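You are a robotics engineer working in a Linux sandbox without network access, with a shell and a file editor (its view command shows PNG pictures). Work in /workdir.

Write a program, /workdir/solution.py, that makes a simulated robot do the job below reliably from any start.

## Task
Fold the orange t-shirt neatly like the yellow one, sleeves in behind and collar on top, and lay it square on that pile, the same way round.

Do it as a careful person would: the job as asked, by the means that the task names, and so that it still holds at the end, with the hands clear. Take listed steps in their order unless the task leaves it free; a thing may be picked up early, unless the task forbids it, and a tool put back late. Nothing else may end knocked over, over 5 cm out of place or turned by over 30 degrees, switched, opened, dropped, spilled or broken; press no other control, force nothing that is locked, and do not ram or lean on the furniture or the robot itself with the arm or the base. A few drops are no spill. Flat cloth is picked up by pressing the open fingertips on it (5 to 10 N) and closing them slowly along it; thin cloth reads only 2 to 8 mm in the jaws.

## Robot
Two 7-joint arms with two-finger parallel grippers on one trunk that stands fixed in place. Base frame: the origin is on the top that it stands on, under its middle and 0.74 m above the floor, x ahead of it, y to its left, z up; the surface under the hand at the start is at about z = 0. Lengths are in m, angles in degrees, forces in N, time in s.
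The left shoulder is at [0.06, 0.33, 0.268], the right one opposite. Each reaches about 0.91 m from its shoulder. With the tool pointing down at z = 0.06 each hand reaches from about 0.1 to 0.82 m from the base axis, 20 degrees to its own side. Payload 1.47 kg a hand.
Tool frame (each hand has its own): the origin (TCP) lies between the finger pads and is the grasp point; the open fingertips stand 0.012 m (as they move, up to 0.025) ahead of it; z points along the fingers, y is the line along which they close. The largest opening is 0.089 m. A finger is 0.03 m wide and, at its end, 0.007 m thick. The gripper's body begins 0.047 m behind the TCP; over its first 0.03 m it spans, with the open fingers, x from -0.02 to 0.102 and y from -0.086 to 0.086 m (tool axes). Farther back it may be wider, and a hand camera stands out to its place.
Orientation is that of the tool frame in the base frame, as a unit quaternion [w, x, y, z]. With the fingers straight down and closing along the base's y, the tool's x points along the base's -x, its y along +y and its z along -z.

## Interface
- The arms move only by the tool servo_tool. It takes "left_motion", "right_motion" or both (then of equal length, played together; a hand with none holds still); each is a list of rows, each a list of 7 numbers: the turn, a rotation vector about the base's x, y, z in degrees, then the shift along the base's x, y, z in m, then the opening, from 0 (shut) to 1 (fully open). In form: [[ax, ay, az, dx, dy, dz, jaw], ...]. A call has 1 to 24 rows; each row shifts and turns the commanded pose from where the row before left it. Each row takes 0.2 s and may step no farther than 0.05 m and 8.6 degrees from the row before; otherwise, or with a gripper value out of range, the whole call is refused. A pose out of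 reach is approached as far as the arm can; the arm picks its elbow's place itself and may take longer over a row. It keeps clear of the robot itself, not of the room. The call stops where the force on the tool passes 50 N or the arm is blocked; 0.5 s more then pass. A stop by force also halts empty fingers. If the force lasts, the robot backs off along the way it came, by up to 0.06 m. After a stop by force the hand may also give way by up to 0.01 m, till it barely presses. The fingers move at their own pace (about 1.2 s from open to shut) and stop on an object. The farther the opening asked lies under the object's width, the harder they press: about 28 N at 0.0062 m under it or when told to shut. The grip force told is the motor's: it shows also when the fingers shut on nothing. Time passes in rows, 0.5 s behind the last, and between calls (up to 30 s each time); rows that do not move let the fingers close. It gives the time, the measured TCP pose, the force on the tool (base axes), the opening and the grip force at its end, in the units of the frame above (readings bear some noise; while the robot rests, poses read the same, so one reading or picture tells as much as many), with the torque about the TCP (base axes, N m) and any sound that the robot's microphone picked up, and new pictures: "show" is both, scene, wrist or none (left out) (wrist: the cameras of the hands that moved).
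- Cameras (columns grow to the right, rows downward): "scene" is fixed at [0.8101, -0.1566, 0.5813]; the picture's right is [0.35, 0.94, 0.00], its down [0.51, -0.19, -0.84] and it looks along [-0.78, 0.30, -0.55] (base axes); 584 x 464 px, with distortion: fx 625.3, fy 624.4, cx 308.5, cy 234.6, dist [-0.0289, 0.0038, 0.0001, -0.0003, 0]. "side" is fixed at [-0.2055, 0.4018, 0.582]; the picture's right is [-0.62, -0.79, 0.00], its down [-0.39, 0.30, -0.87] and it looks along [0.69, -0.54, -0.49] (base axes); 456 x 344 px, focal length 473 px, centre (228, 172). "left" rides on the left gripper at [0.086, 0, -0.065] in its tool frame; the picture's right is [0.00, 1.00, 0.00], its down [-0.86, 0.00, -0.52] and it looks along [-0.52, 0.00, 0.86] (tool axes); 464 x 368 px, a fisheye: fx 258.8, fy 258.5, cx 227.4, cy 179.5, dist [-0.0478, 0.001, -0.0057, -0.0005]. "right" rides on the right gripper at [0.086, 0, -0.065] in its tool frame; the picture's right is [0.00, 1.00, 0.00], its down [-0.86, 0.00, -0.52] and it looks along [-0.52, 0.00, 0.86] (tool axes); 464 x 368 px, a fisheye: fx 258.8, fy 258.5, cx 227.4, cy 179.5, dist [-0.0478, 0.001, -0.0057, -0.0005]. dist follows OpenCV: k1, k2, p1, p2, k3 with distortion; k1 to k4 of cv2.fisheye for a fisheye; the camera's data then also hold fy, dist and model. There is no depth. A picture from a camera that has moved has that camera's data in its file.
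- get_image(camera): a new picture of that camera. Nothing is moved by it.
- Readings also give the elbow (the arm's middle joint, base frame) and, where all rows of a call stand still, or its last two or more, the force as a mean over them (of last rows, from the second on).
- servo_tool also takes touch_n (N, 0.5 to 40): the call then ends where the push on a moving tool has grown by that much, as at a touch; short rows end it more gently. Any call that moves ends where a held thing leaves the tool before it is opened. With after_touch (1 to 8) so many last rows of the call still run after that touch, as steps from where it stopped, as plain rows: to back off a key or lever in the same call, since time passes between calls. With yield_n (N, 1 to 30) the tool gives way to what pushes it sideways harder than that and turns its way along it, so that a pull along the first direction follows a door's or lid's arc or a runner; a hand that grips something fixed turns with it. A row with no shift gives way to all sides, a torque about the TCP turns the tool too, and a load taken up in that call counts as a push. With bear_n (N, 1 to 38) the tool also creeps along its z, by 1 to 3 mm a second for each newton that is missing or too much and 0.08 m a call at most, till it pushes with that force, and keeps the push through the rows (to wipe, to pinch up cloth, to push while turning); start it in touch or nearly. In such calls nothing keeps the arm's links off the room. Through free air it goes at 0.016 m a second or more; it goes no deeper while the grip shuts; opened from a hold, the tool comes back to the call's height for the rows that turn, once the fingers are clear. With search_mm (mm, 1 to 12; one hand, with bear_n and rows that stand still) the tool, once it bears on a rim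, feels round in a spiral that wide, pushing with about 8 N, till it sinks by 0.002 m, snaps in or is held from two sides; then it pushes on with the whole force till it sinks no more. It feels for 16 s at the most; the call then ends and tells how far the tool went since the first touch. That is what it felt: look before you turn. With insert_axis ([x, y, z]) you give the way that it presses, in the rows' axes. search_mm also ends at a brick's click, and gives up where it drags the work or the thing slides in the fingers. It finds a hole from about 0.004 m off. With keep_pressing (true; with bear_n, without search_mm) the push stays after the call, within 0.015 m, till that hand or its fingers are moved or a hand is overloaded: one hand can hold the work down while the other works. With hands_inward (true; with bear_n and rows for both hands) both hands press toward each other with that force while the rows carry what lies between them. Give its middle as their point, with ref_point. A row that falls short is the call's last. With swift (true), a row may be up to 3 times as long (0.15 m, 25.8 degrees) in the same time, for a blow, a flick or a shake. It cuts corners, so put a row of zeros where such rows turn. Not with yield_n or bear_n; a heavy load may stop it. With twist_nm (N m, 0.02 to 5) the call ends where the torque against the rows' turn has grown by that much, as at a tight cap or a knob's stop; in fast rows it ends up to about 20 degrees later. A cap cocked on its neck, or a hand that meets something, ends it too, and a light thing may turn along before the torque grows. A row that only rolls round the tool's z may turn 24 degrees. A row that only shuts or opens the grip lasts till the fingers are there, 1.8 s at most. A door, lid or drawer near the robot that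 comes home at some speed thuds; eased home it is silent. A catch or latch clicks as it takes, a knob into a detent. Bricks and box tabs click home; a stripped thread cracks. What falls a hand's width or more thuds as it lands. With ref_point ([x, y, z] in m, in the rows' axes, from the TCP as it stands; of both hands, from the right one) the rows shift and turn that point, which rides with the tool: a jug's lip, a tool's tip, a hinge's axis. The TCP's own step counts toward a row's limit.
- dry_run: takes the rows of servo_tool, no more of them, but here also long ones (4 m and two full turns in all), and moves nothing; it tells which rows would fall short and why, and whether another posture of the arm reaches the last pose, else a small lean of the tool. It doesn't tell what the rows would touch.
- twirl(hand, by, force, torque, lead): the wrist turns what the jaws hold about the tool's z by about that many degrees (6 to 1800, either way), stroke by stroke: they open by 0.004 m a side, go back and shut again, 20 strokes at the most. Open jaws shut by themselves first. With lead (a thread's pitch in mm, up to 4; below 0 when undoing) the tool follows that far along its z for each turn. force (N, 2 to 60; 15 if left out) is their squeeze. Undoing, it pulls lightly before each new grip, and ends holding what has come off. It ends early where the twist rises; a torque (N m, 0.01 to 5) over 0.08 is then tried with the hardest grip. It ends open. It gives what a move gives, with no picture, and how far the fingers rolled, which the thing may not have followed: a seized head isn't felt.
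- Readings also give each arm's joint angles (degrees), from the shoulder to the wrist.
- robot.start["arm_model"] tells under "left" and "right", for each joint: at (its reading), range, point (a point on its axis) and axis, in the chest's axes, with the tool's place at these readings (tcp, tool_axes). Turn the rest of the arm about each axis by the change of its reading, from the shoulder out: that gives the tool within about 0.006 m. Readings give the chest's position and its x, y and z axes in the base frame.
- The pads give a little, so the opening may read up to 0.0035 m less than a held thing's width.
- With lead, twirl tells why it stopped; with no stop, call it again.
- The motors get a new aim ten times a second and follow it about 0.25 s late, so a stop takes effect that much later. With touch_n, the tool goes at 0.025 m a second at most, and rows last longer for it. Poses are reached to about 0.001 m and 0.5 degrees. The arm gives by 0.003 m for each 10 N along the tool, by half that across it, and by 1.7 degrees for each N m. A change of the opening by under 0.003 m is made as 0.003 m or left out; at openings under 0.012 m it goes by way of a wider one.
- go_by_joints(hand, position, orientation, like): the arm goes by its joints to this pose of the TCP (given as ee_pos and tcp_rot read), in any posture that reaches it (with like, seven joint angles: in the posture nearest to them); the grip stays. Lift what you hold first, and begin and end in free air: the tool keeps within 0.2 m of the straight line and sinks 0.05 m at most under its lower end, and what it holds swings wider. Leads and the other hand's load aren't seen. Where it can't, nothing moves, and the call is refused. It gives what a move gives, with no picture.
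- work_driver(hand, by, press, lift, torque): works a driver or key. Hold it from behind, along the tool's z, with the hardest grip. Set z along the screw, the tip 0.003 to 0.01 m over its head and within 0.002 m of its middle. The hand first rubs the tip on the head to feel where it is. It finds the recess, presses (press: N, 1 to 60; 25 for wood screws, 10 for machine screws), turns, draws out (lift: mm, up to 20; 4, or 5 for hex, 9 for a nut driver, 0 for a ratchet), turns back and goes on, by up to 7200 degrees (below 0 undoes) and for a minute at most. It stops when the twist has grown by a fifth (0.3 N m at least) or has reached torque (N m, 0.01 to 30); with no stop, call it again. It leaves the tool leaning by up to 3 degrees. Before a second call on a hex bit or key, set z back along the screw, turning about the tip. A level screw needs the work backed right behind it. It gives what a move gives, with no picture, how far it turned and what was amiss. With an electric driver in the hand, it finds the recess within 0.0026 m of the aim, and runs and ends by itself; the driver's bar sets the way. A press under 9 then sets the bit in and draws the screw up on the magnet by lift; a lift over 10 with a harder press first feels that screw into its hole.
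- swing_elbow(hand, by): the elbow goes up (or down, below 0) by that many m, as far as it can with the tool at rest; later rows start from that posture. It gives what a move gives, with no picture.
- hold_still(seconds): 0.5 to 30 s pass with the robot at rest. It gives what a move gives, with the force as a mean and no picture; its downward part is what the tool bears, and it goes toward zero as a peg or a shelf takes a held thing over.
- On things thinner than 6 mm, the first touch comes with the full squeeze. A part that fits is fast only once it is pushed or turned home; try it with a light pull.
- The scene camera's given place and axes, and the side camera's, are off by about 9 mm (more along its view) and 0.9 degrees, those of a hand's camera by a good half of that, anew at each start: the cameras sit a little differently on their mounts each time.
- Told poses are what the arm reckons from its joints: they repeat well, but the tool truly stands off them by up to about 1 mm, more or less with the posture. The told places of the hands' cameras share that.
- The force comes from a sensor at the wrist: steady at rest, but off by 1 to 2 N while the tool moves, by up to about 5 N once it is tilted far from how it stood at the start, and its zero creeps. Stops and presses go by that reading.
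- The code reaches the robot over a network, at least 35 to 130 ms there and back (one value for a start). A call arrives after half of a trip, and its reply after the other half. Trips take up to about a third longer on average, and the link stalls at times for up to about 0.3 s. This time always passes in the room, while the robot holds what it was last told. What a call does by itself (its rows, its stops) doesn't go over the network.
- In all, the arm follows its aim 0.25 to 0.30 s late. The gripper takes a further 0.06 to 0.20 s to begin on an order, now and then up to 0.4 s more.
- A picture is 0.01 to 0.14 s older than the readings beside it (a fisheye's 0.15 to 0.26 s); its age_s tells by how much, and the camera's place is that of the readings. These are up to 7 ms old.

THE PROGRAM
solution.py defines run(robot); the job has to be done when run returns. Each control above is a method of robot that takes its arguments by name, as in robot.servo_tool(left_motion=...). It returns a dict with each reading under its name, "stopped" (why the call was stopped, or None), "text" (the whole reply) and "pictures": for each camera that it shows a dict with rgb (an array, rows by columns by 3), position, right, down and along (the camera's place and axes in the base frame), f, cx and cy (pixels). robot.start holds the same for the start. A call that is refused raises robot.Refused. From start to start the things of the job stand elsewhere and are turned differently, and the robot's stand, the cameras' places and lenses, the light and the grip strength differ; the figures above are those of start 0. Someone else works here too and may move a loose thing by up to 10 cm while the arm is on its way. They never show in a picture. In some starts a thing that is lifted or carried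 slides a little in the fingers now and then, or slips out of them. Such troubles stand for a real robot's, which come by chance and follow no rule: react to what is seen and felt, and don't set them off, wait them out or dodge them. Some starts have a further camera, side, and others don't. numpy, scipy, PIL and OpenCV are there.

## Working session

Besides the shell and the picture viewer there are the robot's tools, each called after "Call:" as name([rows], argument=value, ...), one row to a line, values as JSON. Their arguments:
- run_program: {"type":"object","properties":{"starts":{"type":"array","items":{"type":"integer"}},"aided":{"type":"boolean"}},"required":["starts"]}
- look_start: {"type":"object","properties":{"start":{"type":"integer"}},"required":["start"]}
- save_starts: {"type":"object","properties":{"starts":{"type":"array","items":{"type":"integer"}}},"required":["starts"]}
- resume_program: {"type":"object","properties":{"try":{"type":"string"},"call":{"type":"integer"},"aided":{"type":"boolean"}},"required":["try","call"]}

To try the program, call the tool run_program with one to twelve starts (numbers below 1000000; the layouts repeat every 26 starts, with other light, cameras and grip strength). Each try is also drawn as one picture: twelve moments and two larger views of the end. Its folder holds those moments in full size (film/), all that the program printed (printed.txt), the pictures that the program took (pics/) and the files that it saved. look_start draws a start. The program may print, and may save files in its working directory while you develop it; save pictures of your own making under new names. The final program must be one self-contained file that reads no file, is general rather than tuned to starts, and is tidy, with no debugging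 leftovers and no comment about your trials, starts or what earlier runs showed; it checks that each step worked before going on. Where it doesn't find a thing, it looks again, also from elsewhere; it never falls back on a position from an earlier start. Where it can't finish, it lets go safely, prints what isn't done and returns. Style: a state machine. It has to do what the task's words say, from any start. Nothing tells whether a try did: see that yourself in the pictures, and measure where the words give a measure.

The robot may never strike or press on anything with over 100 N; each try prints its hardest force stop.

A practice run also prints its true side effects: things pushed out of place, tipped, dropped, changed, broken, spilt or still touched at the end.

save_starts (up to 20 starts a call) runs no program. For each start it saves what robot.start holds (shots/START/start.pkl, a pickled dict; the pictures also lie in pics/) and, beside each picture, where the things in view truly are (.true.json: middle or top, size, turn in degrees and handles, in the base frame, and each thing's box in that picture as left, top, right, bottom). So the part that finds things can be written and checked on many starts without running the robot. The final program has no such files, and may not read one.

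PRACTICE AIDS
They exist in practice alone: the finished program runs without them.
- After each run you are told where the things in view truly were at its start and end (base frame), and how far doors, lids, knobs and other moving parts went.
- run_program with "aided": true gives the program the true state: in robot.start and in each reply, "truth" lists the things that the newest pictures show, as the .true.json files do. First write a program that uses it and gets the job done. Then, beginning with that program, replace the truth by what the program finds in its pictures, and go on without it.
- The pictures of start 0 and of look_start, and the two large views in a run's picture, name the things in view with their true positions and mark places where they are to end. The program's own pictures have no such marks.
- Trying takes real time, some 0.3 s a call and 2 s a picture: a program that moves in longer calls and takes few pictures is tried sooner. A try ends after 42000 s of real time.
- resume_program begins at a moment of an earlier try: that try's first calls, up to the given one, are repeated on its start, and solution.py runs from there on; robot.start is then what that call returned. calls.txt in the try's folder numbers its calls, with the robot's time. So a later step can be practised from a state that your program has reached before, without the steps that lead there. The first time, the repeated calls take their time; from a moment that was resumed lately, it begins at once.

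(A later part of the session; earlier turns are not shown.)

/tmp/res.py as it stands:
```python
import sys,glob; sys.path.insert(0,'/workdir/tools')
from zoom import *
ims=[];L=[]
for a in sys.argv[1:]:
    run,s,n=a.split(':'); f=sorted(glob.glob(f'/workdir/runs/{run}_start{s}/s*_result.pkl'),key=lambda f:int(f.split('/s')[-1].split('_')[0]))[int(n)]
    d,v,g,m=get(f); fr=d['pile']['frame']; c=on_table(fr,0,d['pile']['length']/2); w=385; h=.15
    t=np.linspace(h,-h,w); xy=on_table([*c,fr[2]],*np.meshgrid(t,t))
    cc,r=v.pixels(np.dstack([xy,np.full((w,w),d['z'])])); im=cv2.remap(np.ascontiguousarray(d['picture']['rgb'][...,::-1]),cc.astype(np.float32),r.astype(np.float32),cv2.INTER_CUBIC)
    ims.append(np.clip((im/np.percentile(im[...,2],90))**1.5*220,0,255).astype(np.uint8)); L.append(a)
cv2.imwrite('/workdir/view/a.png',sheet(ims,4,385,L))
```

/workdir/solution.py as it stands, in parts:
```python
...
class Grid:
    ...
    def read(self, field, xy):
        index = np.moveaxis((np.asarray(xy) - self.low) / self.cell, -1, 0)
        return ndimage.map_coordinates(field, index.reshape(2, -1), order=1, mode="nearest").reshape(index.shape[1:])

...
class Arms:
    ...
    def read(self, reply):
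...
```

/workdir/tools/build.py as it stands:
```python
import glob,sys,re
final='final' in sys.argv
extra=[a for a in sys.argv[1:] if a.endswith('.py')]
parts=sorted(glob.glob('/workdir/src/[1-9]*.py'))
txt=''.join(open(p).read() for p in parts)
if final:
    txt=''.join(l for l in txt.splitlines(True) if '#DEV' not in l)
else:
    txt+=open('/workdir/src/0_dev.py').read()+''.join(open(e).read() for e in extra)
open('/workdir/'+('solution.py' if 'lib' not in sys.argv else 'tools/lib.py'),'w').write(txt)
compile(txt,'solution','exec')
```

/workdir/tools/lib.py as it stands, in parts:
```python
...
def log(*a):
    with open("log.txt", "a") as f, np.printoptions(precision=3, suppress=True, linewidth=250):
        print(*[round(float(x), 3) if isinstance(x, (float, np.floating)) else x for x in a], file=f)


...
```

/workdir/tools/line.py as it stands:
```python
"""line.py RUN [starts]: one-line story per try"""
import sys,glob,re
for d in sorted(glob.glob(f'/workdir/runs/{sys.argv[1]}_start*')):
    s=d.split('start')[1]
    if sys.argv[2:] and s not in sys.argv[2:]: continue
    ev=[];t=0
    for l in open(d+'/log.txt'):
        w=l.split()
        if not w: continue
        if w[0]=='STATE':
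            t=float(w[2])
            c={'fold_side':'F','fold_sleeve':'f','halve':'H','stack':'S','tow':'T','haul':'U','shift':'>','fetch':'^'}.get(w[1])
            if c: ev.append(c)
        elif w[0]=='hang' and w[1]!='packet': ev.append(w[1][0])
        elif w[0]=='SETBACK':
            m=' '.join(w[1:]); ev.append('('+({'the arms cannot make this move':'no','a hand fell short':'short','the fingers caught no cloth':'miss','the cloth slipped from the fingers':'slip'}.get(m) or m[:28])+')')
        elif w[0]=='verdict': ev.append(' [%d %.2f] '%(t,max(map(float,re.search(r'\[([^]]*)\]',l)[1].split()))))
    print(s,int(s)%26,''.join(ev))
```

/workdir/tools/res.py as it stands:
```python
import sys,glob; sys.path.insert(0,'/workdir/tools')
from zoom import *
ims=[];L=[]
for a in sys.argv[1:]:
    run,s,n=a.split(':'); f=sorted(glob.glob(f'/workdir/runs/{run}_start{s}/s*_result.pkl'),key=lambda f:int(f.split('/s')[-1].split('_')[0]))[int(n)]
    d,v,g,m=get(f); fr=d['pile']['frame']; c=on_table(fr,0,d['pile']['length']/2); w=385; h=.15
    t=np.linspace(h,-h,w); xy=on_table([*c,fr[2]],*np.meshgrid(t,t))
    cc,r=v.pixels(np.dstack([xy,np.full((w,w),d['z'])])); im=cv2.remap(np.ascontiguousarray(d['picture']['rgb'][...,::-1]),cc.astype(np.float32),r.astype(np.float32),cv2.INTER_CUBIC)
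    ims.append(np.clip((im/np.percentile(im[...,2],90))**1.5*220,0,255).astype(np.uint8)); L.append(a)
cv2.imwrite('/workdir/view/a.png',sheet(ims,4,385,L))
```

```bash
cd /workdir; cat src/5_shirt.py | sed -n 1,175p; cat > /tmp/tr.py <<'EOF'
import sys,glob,re,collections,numpy as np
T=collections.defaultdict(collections.Counter)
for d in sorted(glob.glob('/workdir/runs/03[12]_start*')):
    seq=[]
    for l in open(d+'/log.txt'):
        if l.startswith('hang ') and 'packet' not in l: seq.append(l.split()[1][0])
        elif l.startswith('STATE fold_side') and seq[-1]!='F': seq.append('F')
        elif l.startswith('SETBACK') and seq and seq[-1] in 'tehs' and 'cannot' not in l and 'whole' not in l: seq[-1]=seq[-1].upper()
    for z,a,b in zip(['F']+seq,seq,seq[1:]): T[a][b.lower() if b!='F' else b]+=1; T[z+a][b.lower() if b!='F' else b]+=1
for k in sorted(T,key=lambda k:(len(k),k)):
    if sum(T[k].values())>4: print(k,dict(T[k].most_common()))
EOF
python /tmp/tr.py
```

```text
# ------------------------------------------------------------------------ the shape of the shirt

# The flat shirt, across and along from the middle of its hem. Only the half to the left is listed.
BODY_HALF, BODY_LENGTH = 0.156, 0.42
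EDGES = {"hem": [(0, 0), (BODY_HALF, 0)],
         "side": [(BODY_HALF, 0), (BODY_HALF, 0.22)],
         "shoulder": [(0.143, 0.372), (0.062, 0.403)],
         "neck": [(0.062, 0.403), (0.05, BODY_LENGTH), (0.03, 0.409), (0, 0.405)]}
BODY = [(BODY_HALF, 0), (BODY_HALF, 0.366), (0.062, 0.403), (0.05, BODY_LENGTH), (0.03, 0.409)]
SLEEVE = [(BODY_HALF, 0.2), (0.255, 0.2), (0.255, 0.33), (BODY_HALF, 0.38)]  # wherever it may droop to


def outline():
    """Points along the edges that a flat shirt shows, with their outward normals and names."""
    points, normals, names = [], [], []
    for (name, corners), side in itertools.product(EDGES.items(), (1, -1)):
        for a, b in zip(np.array(corners), np.array(corners[1:])):
            count = int(round(norm(b - a) / 0.011))
            points += [(a + (b - a) * (k + 0.5) / count) * [side, 1] for k in range(count)]
            normals += [unit(b - a)[::-1] * [side, -1]] * count
            names += [name + "+-"[side < 0]] * count
    return np.array(points), np.array(normals), np.array(names)


class Pattern:
    grid = Grid((-0.4, -0.2), (0.4, 0.6), 0.004)
    points, normals, names = outline()

    def __init__(self):
        self.body = self.grid.distance(self.filled([BODY + [(-a, b) for a, b in BODY[::-1]]]))
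        self.sleeves = self.grid.distance(self.filled([SLEEVE, [(-a, b) for a, b in SLEEVE]]))
        self.whole = np.minimum(self.body, self.sleeves)
        self.area = (self.body < 0).sum() * self.grid.cell ** 2

    def filled(self, polygons):
        image = np.zeros(self.grid.xy.shape[:2], np.uint8)
        for corners in polygons:
            cells = np.round((np.array(corners) - self.grid.low) / self.grid.cell)
            cv2.fillPoly(image, [cells[:, ::-1].astype(np.int32)], 1)
        return image > 0


PATTERN = Pattern()


class Outline:
    """The shirt as seen from above."""

    def __init__(self, grid, mask, colours):
        self.grid, self.mask = grid, mask
        self.cells = grid.xy[mask]
        self.middle = self.cells.mean(0)
        self.area = len(self.cells) * grid.cell ** 2
        self.print_cells = grid.xy[mask & grid.opened(colours.green, 0.003)]
        self.yellow_cells = grid.xy[~mask & grid.opened(colours.yellow, 0.005)]
        self.shows_print = len(self.print_cells) * grid.cell ** 2 > 4e-4
        self.face = -1 if self.shows_print else 1
        self.depth = grid.distance(mask)
        self.slope = unit(np.stack(np.gradient(cv2.GaussianBlur(self.depth, (0, 0), 0.004 / grid.cell)), -1))
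        self.rim = self.cells[self.depth[mask] > -grid.cell]

    def matches(self, frames, slack, scale=(1, 1)):
        """For each frame and each point of the pattern's edges, how well the outline follows it."""
        frames = np.atleast_2d(frames)[:, None]
        xy = on_table(frames, *(PATTERN.points * scale).T)
        normals = on_table(frames * [0, 0, 1], *PATTERN.normals.T)
        facing = sum(self.grid.read(self.slope[..., k], xy) * normals[..., k] for k in (0, 1))
        return np.exp(-(self.grid.read(self.depth, xy) / slack) ** 2) * np.clip(facing, 0, 1) ** 4

    def score(self, frames, slack, scale=(1, 1), folded=()):
        """How well the pattern's edges show, but for its folded sides, less the share of cloth that lies off it."""
        cells = self.cells[::len(self.cells) // 211 + 1]
        places = np.stack(in_frame(np.atleast_2d(frames)[:, None], cells), -1) / scale
        outside = np.clip(PATTERN.grid.read(PATTERN.whole, places) / 0.015, 0, 1).mean(-1)
        showing = (np.outer(folded, PATTERN.points[:, 0]) < 0.07).all(0)
        return self.matches(frames, slack, scale)[:, showing].mean(-1) - 1.5 * outside

    def refined(self, frame, scale=(1, 1), folded=()):
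        """The best fit near a frame; as the cloth may be a little stretched or gathered, its scale may vary."""
        def varied(step):
            return frame + step[:3] * (0.01, 0.01, 3.0), np.clip(scale + 0.02 * step[3:], (0.94, 0.92), (1.04, 1.06))

        def misfit(step):
            moved, scaled = varied(step)
            return (0.05 if folded else 0.002) * (step[3:] ** 2).sum() - self.score(moved, 0.012, scaled, folded)[0]

        found = optimize.minimize(misfit, np.zeros(5), method="Nelder-Mead",
                                  options={"initial_simplex": np.r_[np.zeros((1, 5)), np.eye(5)], "xatol": 0.05})
        return Fit(self, *varied(found.x), -found.fun)

    def fit(self, expected=None):
        """The pattern as it best covers the outline; a fit in about the expected direction is favoured."""
        def favour(direction):
            return 0.2 * (expected is not None and abs(wrap(direction - expected)) < 45)

        shifts = np.mgrid[-0.06:0.061:0.015, -0.06:0.061:0.015].reshape(2, -1).T
        rough = []
        for direction in range(0, 360, 6):
            frames = np.c_[self.middle + shifts - 0.215 * heading(direction), np.full(len(shifts), direction)]
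            scores = self.score(frames, 0.018) + favour(direction)
            rough.append((scores.max(), *frames[np.argmax(scores)]))
        rough = np.array(rough)
        peaks = rough[(rough[:, 0] >= np.roll(rough[:, 0], 1)) & (rough[:, 0] >= np.roll(rough[:, 0], -1))]
        fits = [self.refined(peak[1:]) for peak in peaks[np.argsort(-peaks[:, 0])[:3]]]
        return max(fits, key=lambda fit: fit.score + favour(fit.frame[2]))

    def tip(self, direction, cells=None):
        """The farthest point of the outline in a direction."""
        cells = self.rim if cells is None else cells
        far = cells @ unit(np.asarray(direction))
        return cells[far > far.max() - 0.003].mean(0)

    def inside(self, xy, depth, within=0.03):
        """The nearest place to xy that lies so deep in the cloth."""
        for wanted in (depth, 0.6 * depth, 0):
            cells = self.cells[self.depth[self.mask] <= -wanted]
            if len(cells) and (norm(cells - xy).min() < within + wanted or not wanted):
                return cells[np.argmin(norm(cells - xy))]

    def reach(self, frame, side, low, high):
        """How far the cloth reaches out to this side of the frame, between two places along it."""
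        across, along = in_frame(frame, self.rim)
        return (side * across)[(along > low) & (along < high)].max(initial=0) + self.grid.cell / 2

    def begins(self, frame, place):
        """How far along the frame the cloth begins, at this place across it."""
        across, along = in_frame(frame, self.rim)
        near = (abs(across - place) < 0.006) & (along < 0.03)
        return np.median(along[near]) - self.grid.cell / 2 if near.any() else 0.0

    def notches(self):
        """The cells that lie in the hollows of the outline."""
        hull = np.zeros(self.mask.shape, np.uint8)
        cv2.fillConvexPoly(hull, cv2.convexHull(np.argwhere(self.mask)[:, ::-1].astype(np.int32)), 1)
        return self.grid.xy[(hull > 0) & (self.depth > 0.002)]

    def edges(self):
        """Straight stretches of the outline that begin at a corner: their two ends, and how unlike the hem each is."""
        contour = max(cv2.findContours(self.mask.astype(np.uint8), cv2.RETR_EXTERNAL, cv2.CHAIN_APPROX_NONE)[0], key=len)
        ring = ndimage.gaussian_filter1d(self.grid.xy[contour[:, 0, 1], contour[:, 0, 0]], 1.5, axis=0, mode="wrap")
        run = np.r_[0, np.cumsum(norm(np.diff(ring, axis=0)))]
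        ring = np.stack([np.interp(np.arange(0, run[-1], 0.004), run, part) for part in ring.T], -1)
        bend = wrap(bearing(np.roll(ring, -10, 0) - ring) - bearing(ring - np.roll(ring, 10, 0)))
        bend *= np.sign(bend.sum())
        is_corner = (bend > 35) & (bend == ndimage.maximum_filter1d(bend, 15, mode="wrap"))
        for first, way in itertools.product(np.flatnonzero(is_corner), (1, -1)):
            onward = (first + way * np.arange(90)) % len(ring)
            stretch, found = ring[onward] - ring[first], []
            for last in np.flatnonzero(norm(stretch) > 0.17):
                crooked = abs(in_frame([0, 0, bearing(stretch[last])], stretch[:last])[0]).max()
                askew = abs(bend[first] - 90) + (abs(bend[onward[last]] - 90) if is_corner[onward[last]] else 90)
                found.append((220 * crooked + 0.06 * askew + 70 * abs(norm(stretch[last]) - 2 * BODY_HALF), onward[last]))
            if found:
                yield ring[first], ring[min(found)[1]], min(found)[0]

    def corners(self):
        """The tips that stand out from the outline."""
        hull = cv2.approxPolyDP(cv2.convexHull(self.rim.astype(np.float32)), 0.012, True)
        return hull[:, 0].astype(float)


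class Fit:
    """The pattern laid over an outline, and how well its parts agree."""

    def __init__(self, shape, frame, scale, score):
        self.frame, self.scale, self.score = frame, scale, score
        matches = shape.matches(frame, 0.012, scale)[0]
        self.parts = {name: matches[PATTERN.names == name].mean() for name in set(PATTERN.names)}
        places = np.stack(in_frame(frame, shape.cells), -1) / scale
        body = PATTERN.grid.read(PATTERN.body, places)
        self.cover = (body < 0).sum() * shape.grid.cell ** 2 / (PATTERN.area * np.prod(scale))
        sleeve = (body > 0.006) & (PATTERN.grid.read(PATTERN.sleeves, places) < 0)
        self.sleeves = [(sleeve & (side * places[:, 0] > 0)).sum() * shape.grid.cell ** 2 for side in (1, -1)]
E {'t': 3, 'e': 2}
F {'t': 26, 'h': 1}
H {'h': 3, 't': 3}
T {'t': 4, 'e': 1}
e {'h': 38, 'e': 36, 't': 10, 's': 4, 'F': 1}
h {'F': 47, 'h': 27, 's': 6, 'e': 3, 't': 1}
s {'h': 6, 'e': 2, 'F': 1}
t {'e': 50, 'h': 15, 's': 1}
Ft {'e': 33, 'h': 14}
ee {'e': 13, 'h': 11, 't': 7, 's': 2}
eh {'F': 17, 'h': 15, 'e': 1, 's': 1}
et {'e': 8}
hF {'t': 25, 'h': 1}
hh {'F': 13, 'h': 5, 's': 4, 'e': 2, 't': 1}
hs {'h': 3, 'e': 1, 'F': 1}
sh {'F': 4, 'h': 2}
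te {'h': 23, 'e': 20, 't': 2, 'F': 1, 's': 1}
th {'F': 10, 'h': 4, 's': 1}
```

```bash
cd /workdir; python tools/build.py; cp -r src old/src_036; python -c "import ast;ast.parse(open('solution.py').read())"; tail -5 solution.py; df -h /workdir | tail -1
```

```text
    c = P(shape.middle); r = 150
    im = cv2.copyMakeBorder(im, r, r, r, r, 0)[c[1]:c[1] + 2 * r, c[0]:c[0] + 2 * r].copy()
    if fit is not None:
        cv2.putText(im, "%.2f c%.2f s%.0f,%.0f" % (fit.score, fit.cover, fit.sleeves[0] * 1e4, fit.sleeves[1] * 1e4), (3, im.shape[0] - 6), 0, 0.7, (255, 255, 255), 2)
    return im
/dev/vda        252G  5.5G   76G   7% /
```

Call:
run_program(starts=[271,272,273,274,275,276,277,278,279,280,281,282])

```text
start 271: the program ran to its end; ended at 1118 s after 578 calls; force stops 0; side effects: none; picture: runs/036_start271/film.png
truly, at the start (base frame, m): orange t-shirt middle [0.325, 0.324, 0.026], its own corners (two of the hem, then the upper outer ends) [[0.341, 0.314, 0.001], [0.318, 0.377, 0.001], [0.303, 0.416, 0.005], [0.377, 0.24, 0.001]], the middle of its top edge [0.345, 0.437, 0.001], 24% lying open; folded yellow t-shirt middle [0.234, -0.035, 0.031], turned -106.0 degrees; folded white t-shirt middle [0.244, -0.034, 0.01], turned -109.0 degrees
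truly, at the end (base frame, m): orange t-shirt middle [0.213, -0.037, 0.058], its own corners (two of the hem, then the upper outer ends) [[0.31, -0.033, 0.05], [0.286, -0.129, 0.049], [0.251, -0.032, 0.06], [0.215, -0.065, 0.051]], the middle of its top edge [0.314, -0.055, 0.043], 25% lying open
The shirt lies folded on the pile.

start 272: the program ran to its end; ended at 477 s after 246 calls; force stops 0; side effects: none; picture: runs/036_start272/film.png
truly, at the start (base frame, m): orange t-shirt middle [0.34, 0.204, 0.026], its own corners (two of the hem, then the upper outer ends) [[0.359, 0.204, 0.001], [0.306, 0.245, 0.001], [0.272, 0.27, 0.005], [0.429, 0.161, 0.001]], the middle of its top edge [0.296, 0.31, 0.001], 24% lying open; folded yellow t-shirt middle [0.261, -0.163, 0.031], turned -60.0 degrees; folded white t-shirt middle [0.266, -0.158, 0.01], turned -63.0 degrees
truly, at the end (base frame, m): orange t-shirt middle [0.246, -0.165, 0.059], its own corners (two of the hem, then the upper outer ends) [[0.335, -0.076, 0.053], [0.311, -0.135, 0.046], [0.29, -0.145, 0.081], [0.253, -0.108, 0.065]], the middle of its top edge [0.323, -0.1, 0.057], 24% lying open
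The shirt lies folded on the pile.

start 273: the program ran to its end; ended at 571 s after 405 calls; force stops 0; side effects: none; picture: runs/036_start273/film.png
truly, at the start (base frame, m): orange t-shirt middle [0.199, -0.074, 0.026], its own corners (two of the hem, then the upper outer ends) [[0.183, -0.063, 0.001], [0.202, -0.127, 0.001], [0.215, -0.167, 0.005], [0.153, 0.014, 0.001]], the middle of its top edge [0.171, -0.185, 0.001], 24% lying open; folded yellow t-shirt middle [0.371, 0.132, 0.031], turned 82.0 degrees; folded white t-shirt middle [0.361, 0.135, 0.01], turned 80.0 degrees
truly, at the end (base frame, m): orange t-shirt middle [0.396, 0.13, 0.06], its own corners (two of the hem, then the upper outer ends) [[0.309, 0.1, 0.05], [0.355, 0.178, 0.055], [0.371, 0.176, 0.064], [0.405, 0.107, 0.065]], the middle of its top edge [0.274, 0.158, 0.043], 25% lying open
The shirt lies folded on the pile.

start 274: the program ran to its end; ended at 3819 s after 2826 calls; force stops 0; side effects: none; picture: runs/036_start274/film.png
truly, at the start (base frame, m): orange t-shirt middle [0.202, -0.01, 0.026], its own corners (two of the hem, then the upper outer ends) [[0.219, -0.001, 0.001], [0.153, 0.009, 0.001], [0.111, 0.015, 0.005], [0.301, -0.005, 0.001]], the middle of its top edge [0.113, 0.062, 0.001], 24% lying open; wringer leaflet middle [0.489, 0.291, 0.133], turned 135.0 degrees; folded yellow t-shirt middle [0.378, -0.201, 0.031], turned -45.0 degrees; folded white t-shirt middle [0.384, -0.192, 0.01], turned -48.0 degrees; sprung bearing middle [0.751, 0.367, 0.13], turned 135.0 degrees; new roller middle [0.658, 0.46, 0.102], turned 135.0 degrees
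truly, at the end (base frame, m): orange t-shirt middle [0.354, -0.273, 0.057], its own corners (two of the hem, then the upper outer ends) [[0.423, -0.209, 0.049], [0.449, -0.267, 0.048], [0.305, -0.246, 0.059], [0.405, -0.278, 0.056]], the middle of its top edge [0.455, -0.206, 0.043], 26% lying open; sprung bearing middle [0.565, 0.553, 0.13], turned 135.0 degrees; wringer leaflet middle [0.489, 0.291, 0.133], turned 135.0 degrees
The shirt lies folded on the pile.

start 275: the program ran to its end; ended at 623 s after 342 calls; force stops 0; side effects: none; picture: runs/036_start275/film.png
truly, at the start (base frame, m): orange t-shirt middle [0.302, 0.123, 0.026], its own corners (two of the hem, then the upper outer ends) [[0.321, 0.114, 0.001], [0.292, 0.176, 0.001], [0.275, 0.214, 0.006], [0.36, 0.038, 0.001]], the middle of its top edge [0.315, 0.235, 0.002], 24% lying open; folded yellow t-shirt middle [0.388, -0.095, 0.031], turned -113.0 degrees; folded white t-shirt middle [0.397, -0.09, 0.01], turned -116.0 degrees
truly, at the end (base frame, m): orange t-shirt middle [0.373, -0.088, 0.058], its own corners (two of the hem, then the upper outer ends) [[0.456, -0.071, 0.059], [0.446, -0.135, 0.051], [0.406, -0.157, 0.06], [0.401, -0.055, 0.061]], the middle of its top edge [0.463, -0.119, 0.043], 24% lying open
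The shirt lies folded on the pile.

start 276: the program ran to its end; ended at 944 s after 656 calls; force stops 0; side effects: none; picture: runs/036_start276/film.png
truly, at the start (base frame, m): orange t-shirt middle [0.176, 0.129, 0.026], its own corners (two of the hem, then the upper outer ends) [[0.157, 0.133, 0.001], [0.199, 0.081, 0.001], [0.225, 0.048, 0.005], [0.1, 0.193, 0.001]], the middle of its top edge [0.192, 0.015, 0.001], 24% lying open; folded yellow t-shirt middle [0.327, 0.442, 0.031], turned 81.0 degrees; folded white t-shirt middle [0.317, 0.445, 0.01], turned 78.0 degrees
truly, at the end (base frame, m): orange t-shirt middle [0.336, 0.441, 0.058], its own corners (two of the hem, then the upper outer ends) [[0.242, 0.412, 0.048], [0.277, 0.495, 0.054], [0.301, 0.486, 0.051], [0.301, 0.396, 0.05]], the middle of its top edge [0.224, 0.431, 0.043], 26% lying open
The shirt lies folded on the pile.

start 277: the program ran to its end; ended at 661 s after 415 calls; force stops 0; side effects: none; picture: runs/036_start277/film.png
truly, at the start (base frame, m): orange t-shirt middle [0.227, 0.125, 0.026], its own corners (two of the hem, then the upper outer ends) [[0.242, 0.113, 0.001], [0.225, 0.178, 0.001], [0.213, 0.219, 0.005], [0.271, 0.036, 0.001]], the middle of its top edge [0.257, 0.235, 0.001], 24% lying open; wringer leaflet middle [0.701, 0.11, 0.133], turned 90.0 degrees; folded yellow t-shirt middle [0.245, -0.146, 0.031], turned -69.0 degrees; folded white t-shirt middle [0.254, -0.137, 0.01], turned -72.0 degrees
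truly, at the end (base frame, m): orange t-shirt middle [0.228, -0.153, 0.059], its own corners (two of the hem, then the upper outer ends) [[0.306, -0.077, 0.049], [0.317, -0.159, 0.046], [0.225, -0.126, 0.059], [0.245, -0.202, 0.053]], the middle of its top edge [0.332, -0.111, 0.043], 25% lying open
The shirt lies folded on the pile.

start 278: the program ran to its end; ended at 2338 s after 1448 calls; force stops 0; side effects: none; picture: runs/036_start278/film.png
truly, at the start (base frame, m): orange t-shirt middle [0.191, -0.154, 0.026], its own corners (two of the hem, then the upper outer ends) [[0.172, -0.155, 0.001], [0.226, -0.194, 0.001], [0.261, -0.218, 0.005], [0.101, -0.114, 0.001]], the middle of its top edge [0.238, -0.259, 0.001], 24% lying open; folded yellow t-shirt middle [0.367, 0.118, 0.031], turned 101.0 degrees; folded white t-shirt middle [0.356, 0.106, 0.01], turned 98.0 degrees
truly, at the end (base frame, m): orange t-shirt middle [0.374, 0.12, 0.061], its own corners (two of the hem, then the upper outer ends) [[0.294, 0.044, 0.046], [0.311, 0.138, 0.047], [0.357, 0.127, 0.057], [0.368, 0.105, 0.05]], the middle of its top edge [0.275, 0.082, 0.043], 25% lying open
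The shirt lies folded on the pile.

start 279: the program ran to its end; ended at 2198 s after 1321 calls; force stops 1, the hardest at 90 N; side effects: none; picture: runs/036_start279/film.png
truly, at the start (base frame, m): orange t-shirt middle [0.235, -0.069, 0.026], its own corners (two of the hem, then the upper outer ends) [[0.254, -0.067, 0.001], [0.198, -0.03, 0.001], [0.163, -0.006, 0.005], [0.326, -0.107, 0.001]], the middle of its top edge [0.185, 0.035, 0.001], 24% lying open; folded yellow t-shirt middle [0.405, -0.253, 0.031], turned -53.0 degrees; folded white t-shirt middle [0.414, -0.249, 0.01], turned -56.0 degrees; wringer leaflet middle [0.56, 0.22, 0.133], turned 135.0 degrees
truly, at the end (base frame, m): orange t-shirt middle [0.393, -0.261, 0.058], its own corners (two of the hem, then the upper outer ends) [[0.447, -0.171, 0.051], [0.477, -0.256, 0.048], [0.431, -0.231, 0.063], [0.44, -0.286, 0.065]], the middle of its top edge [0.488, -0.191, 0.043], 27% lying open; sprung bearing middle [0.635, 0.482, 0.13], turned 135.0 degrees
The shirt lies folded on the pile.

start 280: the program ran to its end; ended at 483 s after 346 calls; force stops 0; side effects: none; picture: runs/036_start280/film.png
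truly, at the start (base frame, m): orange t-shirt middle [0.322, 0.04, 0.026], its own corners (two of the hem, then the upper outer ends) [[0.34, 0.035, 0.001], [0.3, 0.089, 0.001], [0.275, 0.122, 0.005], [0.395, -0.026, 0.001]], the middle of its top edge [0.309, 0.154, 0.001], 24% lying open; folded yellow t-shirt middle [0.374, -0.183, 0.031], turned -79.0 degrees; folded white t-shirt middle [0.385, -0.171, 0.01], turned -81.0 degrees; wringer leaflet middle [0.701, 0.06, 0.133], turned 90.0 degrees
truly, at the end (base frame, m): orange t-shirt middle [0.366, -0.186, 0.059], its own corners (two of the hem, then the upper outer ends) [[0.428, -0.141, 0.043], [0.415, -0.221, 0.047], [0.423, -0.214, 0.058], [0.389, -0.154, 0.053]], the middle of its top edge [0.486, -0.147, 0.042], 26% lying open
The shirt lies folded on the pile.

start 281: the program ran to its end; ended at 2762 s after 1402 calls; force stops 0; side effects: none; picture: runs/036_start281/film.png
truly, at the start (base frame, m): orange t-shirt middle [0.529, 0.257, 0.026], its own corners (two of the hem, then the upper outer ends) [[0.523, 0.24, 0.001], [0.58, 0.275, 0.001], [0.615, 0.297, 0.005], [0.457, 0.19, 0.001]], the middle of its top edge [0.644, 0.26, 0.001], 24% lying open; wringer leaflet middle [0.56, -0.151, 0.133], turned 0.0 degrees; folded yellow t-shirt middle [0.29, 0.432, 0.031], turned -167.0 degrees; folded white t-shirt middle [0.302, 0.422, 0.01], turned -169.0 degrees
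truly, at the end (base frame, m): orange t-shirt middle [0.286, 0.453, 0.056], its own corners (two of the hem, then the upper outer ends) [[0.343, 0.379, 0.05], [0.264, 0.382, 0.055], [0.245, 0.4, 0.055], [0.316, 0.402, 0.071]], the middle of its top edge [0.308, 0.339, 0.043], 26% lying open; sprung bearing middle [0.428, -0.39, 0.13], turned 0.0 degrees; new roller middle [0.56, -0.39, 0.102], turned 0.0 degrees
The shirt lies folded on the pile.

start 282: the program ran to its end; ended at 1489 s after 726 calls; force stops 0; side effects: none; picture: runs/036_start282/film.png
truly, at the start (base frame, m): orange t-shirt middle [0.517, 0.266, 0.026], its own corners (two of the hem, then the upper outer ends) [[0.513, 0.247, 0.001], [0.565, 0.289, 0.001], [0.598, 0.315, 0.005], [0.453, 0.19, 0.001]], the middle of its top edge [0.631, 0.282, 0.001], 24% lying open; wringer leaflet middle [0.56, -0.151, 0.133], turned 0.0 degrees; folded yellow t-shirt middle [0.284, 0.33, 0.031], turned -174.0 degrees; folded white t-shirt middle [0.293, 0.318, 0.01], turned -177.0 degrees
truly, at the end (base frame, m): orange t-shirt middle [0.292, 0.353, 0.058], its own corners (two of the hem, then the upper outer ends) [[0.312, 0.321, 0.055], [0.219, 0.315, 0.057], [0.25, 0.33, 0.064], [0.314, 0.304, 0.043]], the middle of its top edge [0.272, 0.225, 0.043], 28% lying open; folded yellow t-shirt middle [0.282, 0.329, 0.031], turned -176.0 degrees
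The shirt lies folded on the pile.
```

```bash
cd /workdir; python tools/line.py 036; for d in runs/036_start*; do grep -h -B3 '^verdict' $d/log.txt | grep '^result\|^verdict' | paste - - | tail -1| sed -e 's/verdict.*\[/ V[/' -e 's/  */ /g' -e "s/^result/${d: -3}/" | cut -c1-230; done; python tools/res.py $(for s in $(seq 271 282); do echo 036:$s:-1; done)
```

```text
271 11 th(no)>hehF(miss)FFHS [702 1.23] tesFFHTHS [1101 0.90] 
272 12 thhFFHS [464 0.89] 
273 13 thhFFfHS [560 0.53] 
274 14 t(no)te(miss)e(miss)^te(short)teh(miss)hh(no)>(no)>(miss)(no)(no)^te(no)eeh(slip)(no)^tehhh(stopped in row 11 (right han)t(miss)^te(short)teeeesh(stopped in row 13 (left hand)te(no)>hFfF(miss)F(miss)F(miss)FHSTS [3802 0.75] 
275 15 t(miss)teehhFFHS [612 0.84] 
276 16 thhFFfHS [583 1.57] tehFFHS [933 0.60] 
277 17 thsh(miss)hFFfHS [648 0.58] 
278 18 tehh(short)hhFFH(no)H(no)tee(no)>eteeheeeshhhhhh(stopped in row 1 (right hand)tehFFHS [2324 0.69] 
279 19 thFFHS [468 1.96] te(short)eehhFFHS [1234 1.29] t(slip)teeeteeehhFFHS [2189 0.86] 
280 20 thhFFHS [479 0.80] 
281 21 thhFFHS [624 1.53] teeetehFF(stopped in row 20 (left hand)FtehFFH(no)HStehhhhFFHS [2748 0.58] 
282 22 tehshhFfFfH(no)HTHSTS [855 2.22] teeshhFfFHS [1472 0.89] 
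271 [-0.012 0.002] 1.5 0.181 0.199 0.99 [0.015 0.003 0.005 0.01 ] beyond [-0.011 -0.011 0.003 0.013] motif 0.007 0.032 astray 0.0	 V[0.9 0.74 0.36 0.79 0.25 0. 0.4 0. ]
272 [0.009 0.005] -0.5 0.164 0.201 1.007 [0.016 0.008 0.008 0.007] beyond [ 0. 0.004 0.002 -0.013] motif -0.002 0.016 astray 0.0	 V[0.26 0.75 0.45 0.89 0.08 0. 0.2 0. ]
273 [ 0.003 -0. ] -3.0 0.178 0.219 0.98 [0.006 0.004 0.005 0.007] beyond [-0.003 -0.005 0.006 0.001] motif -0.001 0.031 astray 0.0	 V[0.4 0.21 0.17 0.53 0.5 0. 0.39 0. ]
274 [ 0.003 -0.004] 4.5 0.177 0.219 0.975 [0.009 0.003 0.005 0.006] beyond [-0.004 0.01 0.008 -0.011] motif 0.001 0.025 astray 0.0	 V[0.7 0.61 0.18 0.42 0.75 0. 0.31 0. ]
275 [0.001 0.002] -1.0 0.168 0.202 1.007 [0.016 0.005 0.005 0.004] beyond [-0.009 -0.009 0.002 -0.005] motif -0.0 0.024 astray 0.0	 V[0.17 0.75 0.69 0.84 0.17 0. 0.3 0. ]
276 [-0.001 0.007] 1.5 0.179 0.211 0.991 [0.011 0.007 0.002 0.008] beyond [ 0.001 0.004 -0.005 -0.001] motif -0.003 0.031 astray 0.0	 V[0.29 0.32 0.19 0.6 0.25 0. 0.39 0. ]
277 [0.003 0.004] -0.5 0.171 0.206 0.997 [0.009 0.004 0.003 0.005] beyond [-0.009 -0.004 -0.003 -0.007] motif 0.01 0.013 astray 0.0	 V[-0.2 0.43 0.58 0.34 0.08 0. 0.52 0. ]
278 [0.003 0.009] 2.5 0.176 0.214 0.982 [0.009 0.005 0.003 0.01 ] beyond [ 0.006 0.008 -0.008 -0.005] motif 0.002 0.029 astray 0.0	 V[0.57 0.55 0.13 0.69 0.42 0. 0.36 0. ]
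279 [-0.002 0.003] -0.5 0.181 0.215 0.986 [0.009 0.008 0.003 0.007] beyond [ 0. 0. -0.001 0.006] motif 0.017 0.025 astray 0.0	 V[0.42 0.12 0.3 0.57 0.28 0. 0.86 0. ]
280 [0.001 0.004] 0.5 0.168 0.225 0.998 [0.01 0.006 0.003 0.006] beyond [ 0.011 -0.003 -0.002 -0.008] motif 0.006 0.048 astray 0.0	 V[0.8 0.43 0.54 0.44 0.08 0. 0.6 0. ]
281 [ 0.004 -0.005] -0.5 0.174 0.216 0.997 [0.009 0.006 0.003 0.005] beyond [-0.008 0.001 0.008 -0.006] motif -0.008 0.032 astray 0.0	 V[0.58 0.35 0.21 0.46 0.08 0. 0.4 0. ]
282 [0.015 0.001] -2.0 0.188 0.222 0.979 [0.011 0.004 0.007 0.006] beyond [ 0.008 0.012 0.007 -0.007] motif 0.007 0.034 astray 0.0	 V[0.89 0.47 0.73 0.53 0.42 0. 0.42 0. ]
```

View /workdir/view/a.png

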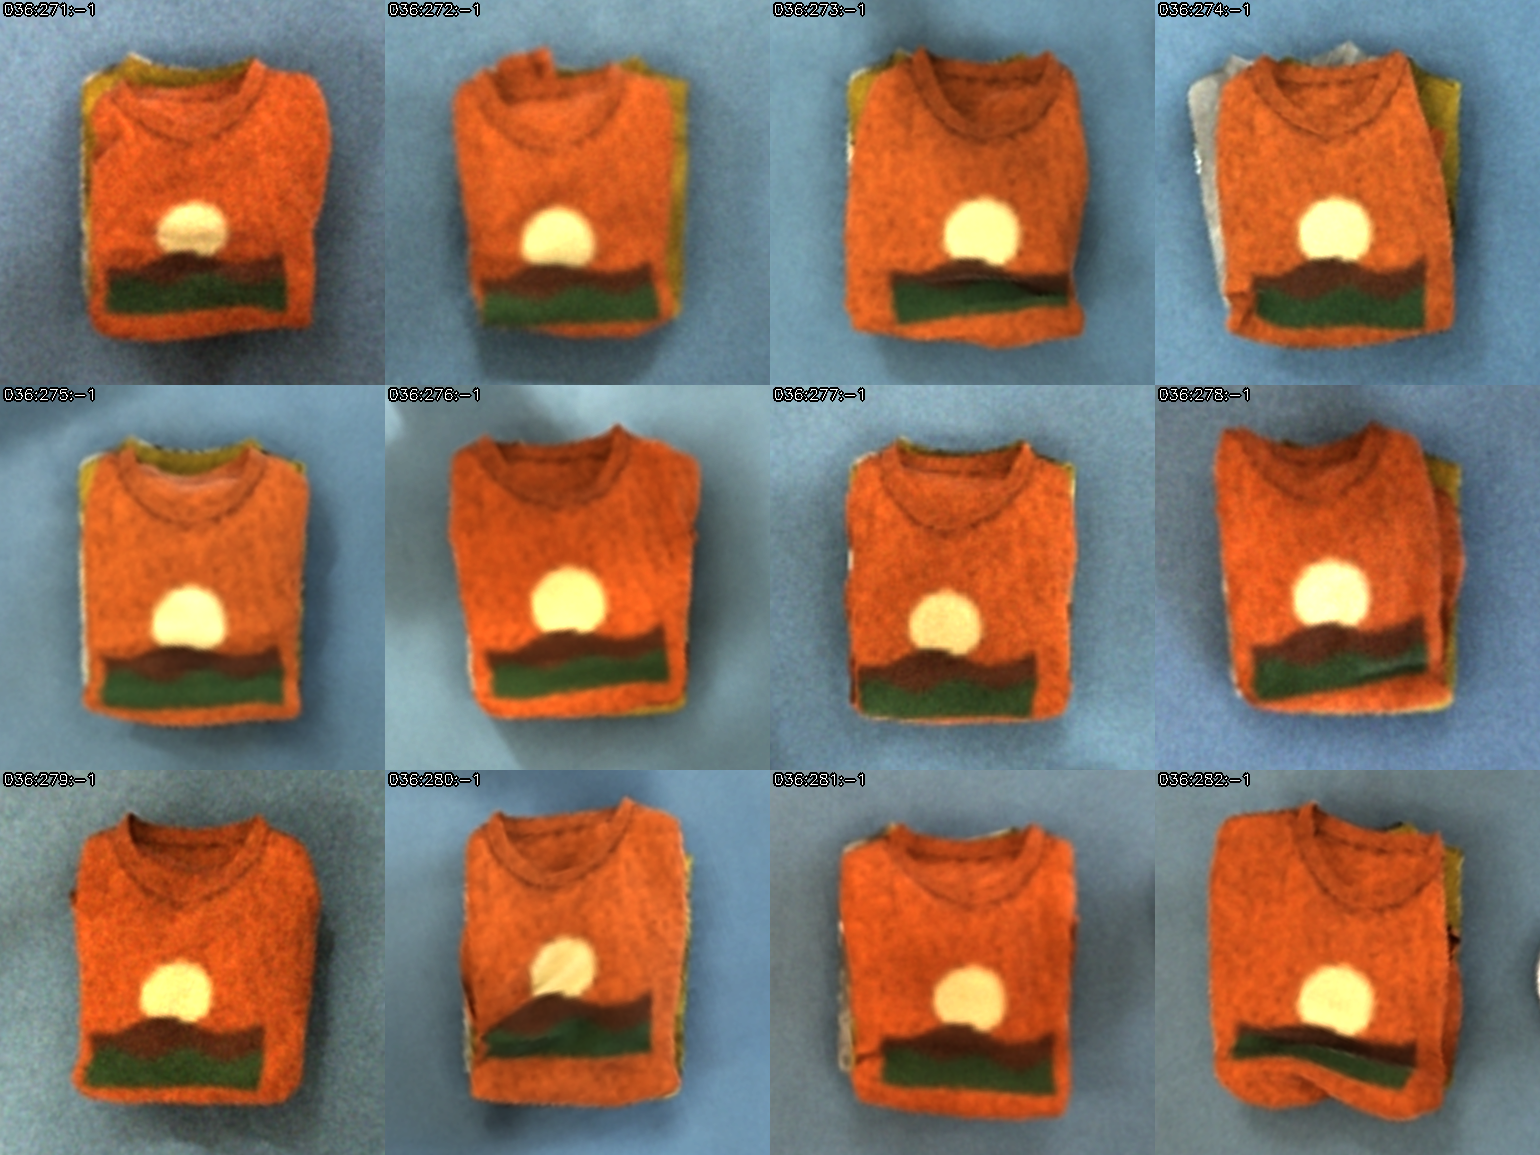

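```bash
cd /workdir; awk '/^STATE/{t=$3} /^pile/{k=sprintf("%.2f %.2f",substr($0,7,6),0); print t, substr($0,1,45)}' runs/036_start274/log.txt | awk '{k=$3 $4 $5; gsub(/[][]/,""); x=$3; y=$4; a=$5; if ((x-px)^2+(y-py)^2>0.00004 || (a-pa)^2>9) print; px=x; py=y; pa=a}'; n=$(grep -n 'passed its limit' runs/036_start279/log.txt | head -1 | cut -d: -f1); sed -n "$((n-6)),$((n+3))p" runs/036_start279/log.txt | grep -v '^dry' | cut -c1-400; for s in 274 278 281; do grep 'mv.*stopped' runs/036_start$s/log.txt | grep -v 'as much as was asked' | cut -c1-400 | sed "s/^/$s/"; done
```

```text
61.1 pile  0.374 -0.205 45.285 0.18 0.213 z 0.04
1296.6 pile  0.385 -0.213 36.665 0.18 0.212 z 0.04
2331.3 pile  0.39  -0.224 39.369 0.18 0.213 z 0.04
3664.2 pile  0.371 -0.271 31.999 0.181 0.213 z 0.0
  mv t=2111  touch_n | l [59, 182, 35, 31, 15, 9] f[0, 0, 0] w36.0 e[14, 43, 54] j[119, -34, -20, 181, -32, 50, -21] | r [174, 240, 34, 195, -17, -5] f[0, 1, 0] w35.6 e[23, -14, 42] j[41, 52, 43, 88, -20, 61, 70]
  mv t=2118  bear_n | l [60, 180, 31, 31, 15, 9] f[0, 0, 7] w4.0 e[13, 42, 54] j[118, -32, -20, 181, -33, 48, -20] | r [172, 240, 31, 195, -17, -5] f[0, 0, 7] w5.6 e[23, -13, 42] j[41, 52, 43, 89, -20, 60, 71]
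  mv t=2122  | l [206, -63, 46, 28, 10, -19] f[0, 0, 2] w3.6 e[18, 29, 54] j[175, -20, -114, 147, -85, 16, -15] | r [328, -22, 46, 206, -34, 6] f[0, 1, 1] w2.8 e[27, -34, 48] j[-16, 39, 56, 121, -6, 59, 19]
  mv t=2124  | l [206, -62, 46, 27, 11, -20] f[0, 0, 3] w30.8 e[18, 29, 54] j[175, -20, -115, 147, -88, 16, -13] | r [328, -22, 46, 206, -34, 6] f[0, 1, 0] w30.8 e[27, -34, 48] j[-16, 39, 56, 121, -6, 59, 19]
  mv t=2125  | l [222, -88, 115, 27, 11, -20] f[0, 0, 0] w30.8 e[18, 34, 54] j[151, -22, -86, 146, -62, 24, -37] | r [344, -48, 116, 205, -34, 6] f[0, 1, 0] w30.8 e[23, -36, 51] j[-26, 30, 63, 120, 0, 70, 15]
STATE stack 2125.3
  mv t=2128 stopped in row 9 (right hand): the force on the tool passed its limit at 90 N (the readings are from after the stop) (hand on the other arm); the commanded pose is now the measured one swift | l [269, -15, 246, 62, 9, -16] f[-11, -28, -7] w87.2 e[18, 47, 50] j[118, -44, -51, 142, -45, 56, -26] SHORT 320 | r [349, -59, 243, 203, -19, 8] f[10, 30, 7] w89.2 e[4, -24, 55] j[-44, -20, 69, 1
part
  mv t=2130  | l [221, 204, 304, 85, 11, -20] f[0, 0, 0] w88.8 e[6, 63, 30] j[86, -93, -23, 157, -31, 92, -20] SHORT 15
  mv t=2133  | r [321, -272, 236, 243, -25, 20] f[0, 1, 0] w88.8 e[2, -27, 56] j[-39, -22, 31, 134, 24, 95, -80]
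274  mv t=2222 stopped in row 11 (right hand): the held thing left the tool; the commanded pose is now the measured one | l [115, -13, 227, 228, -1, -33] f[1, 1, -1] w4.1 e[1, 50, 50] j[75, -48, 5, 168, 20, 29, 112] SHORT 247 | r [331, 165, 221, 397, -21, 41] f[0, -1, 0] w0.0 e[29, -38, 45] j[-25, 51, 86, 121, -16, 32, -157] SHORT 249
274  mv t=2889 stopped in row 6 (left hand): the arm was blocked (arm near the other arm); the commanded pose is now the measured one swift | l [212, 320, 203, 166, -15, 15] f[1, 2, 0] w48.3 e[-7, 50, 47] j[48, -56, -23, 158, -22, 97, 25] SHORT 337 | r [23, 197, 198, 214, -31, 28] f[-1, 0, 0] w48.3 e[9, -27, 56] j[15, 4, 72, 130, 57, 34, 7] SHORT 565
274  mv t=3035 stopped in row 13 (left hand): the held thing left the tool; the commanded pose is now the measured one | l [473, 45, 342, 31, 12, 8] f[1, 2, 0] w0.7 e[10, 30, 56] j[-9, 1, 50, 100, -15, 76, -105] | r [258, -136, 344, 385, 8, 4] f[-1, 0, 0] w1.7 e[-8, -44, 51] j[39, -46, 5, 138, 1, 81, -162]
278  mv t=402 stopped in row 24 (left hand): the arm was blocked (arm near the other arm); the commanded pose is now the measured one swift | l [116, -209, 110, 120, -15, -12] f[0, 0, -1] w31.2 e[19, 22, 51] j[27, 29, 55, 119, -11, 36, 25] SHORT 27 | r [307, -502, 400, 145, 0, 0] f[0, 0, 0] w30.7 e[-6, -32, 54] j[-10, -34, -16, 118, -9, 95, 11]
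278  mv t=1814 stopped in row 1 (right hand): the held thing left the tool; the commanded pose is now the measured one | l [46, -176, 499, 229, -38, -39] f[0, 0, 1] w2.4 e[1, 35, 56] j[46, -18, 23, 108, 60, 70, 106] SHORT 617 | r [-48, -456, 491, 81, 47, 61] f[1, 1, 2] w0.0 e[2, -36, 56] j[-76, -3, -51, 95, 0, 164, -26] SHORT 628
281  mv t=1337 stopped in row 20 (left hand): the arm was blocked; the commanded pose is now the measured one | l [188, 48, 100, 203, 17, -6] f[0, 1, 0] w4.0 e[-17, 34, 46] j[15, -54, 72, 165, 57, 42, 59] SHORT 78 | r [474, 197, 40, 199, 4, 8] f[-1, 0, 0] w2.4 e[26, -17, 43] j[34, 48, 23, 84, -22, 44, 45]
281  mv t=2260 stopped in row 3 (left hand): the arm was blocked (arm near the other arm); the commanded pose is now the measured one swift | l [478, 234, 137, 167, -14, -18] f[0, 0, 1] w48.3 e[15, 35, 55] j[-30, 10, 34, 123, 16, 62, -17] SHORT 394 | r [187, 294, 137, 165, -9, 29] f[-1, 0, 1] w48.8 e[10, -17, 51] j[76, 24, 0, 110, 39, 24, 58] SHORT 610
281  mv t=2564 stopped in row 24 (left hand): the arm was blocked (arm near the other arm); the commanded pose is now the measured one swift | l [306, 502, 400, 61, 0, 0] f[0, 0, 0] w36.0 e[-3, 26, 54] j[-36, -32, 1, 118, 1, 94, -154] | r [179, 257, 339, 169, -31, 8] f[0, 0, -2] w36.0 e[20, -18, 49] j[36, 35, 49, 68, 6, 86, 90] SHORT 39
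```

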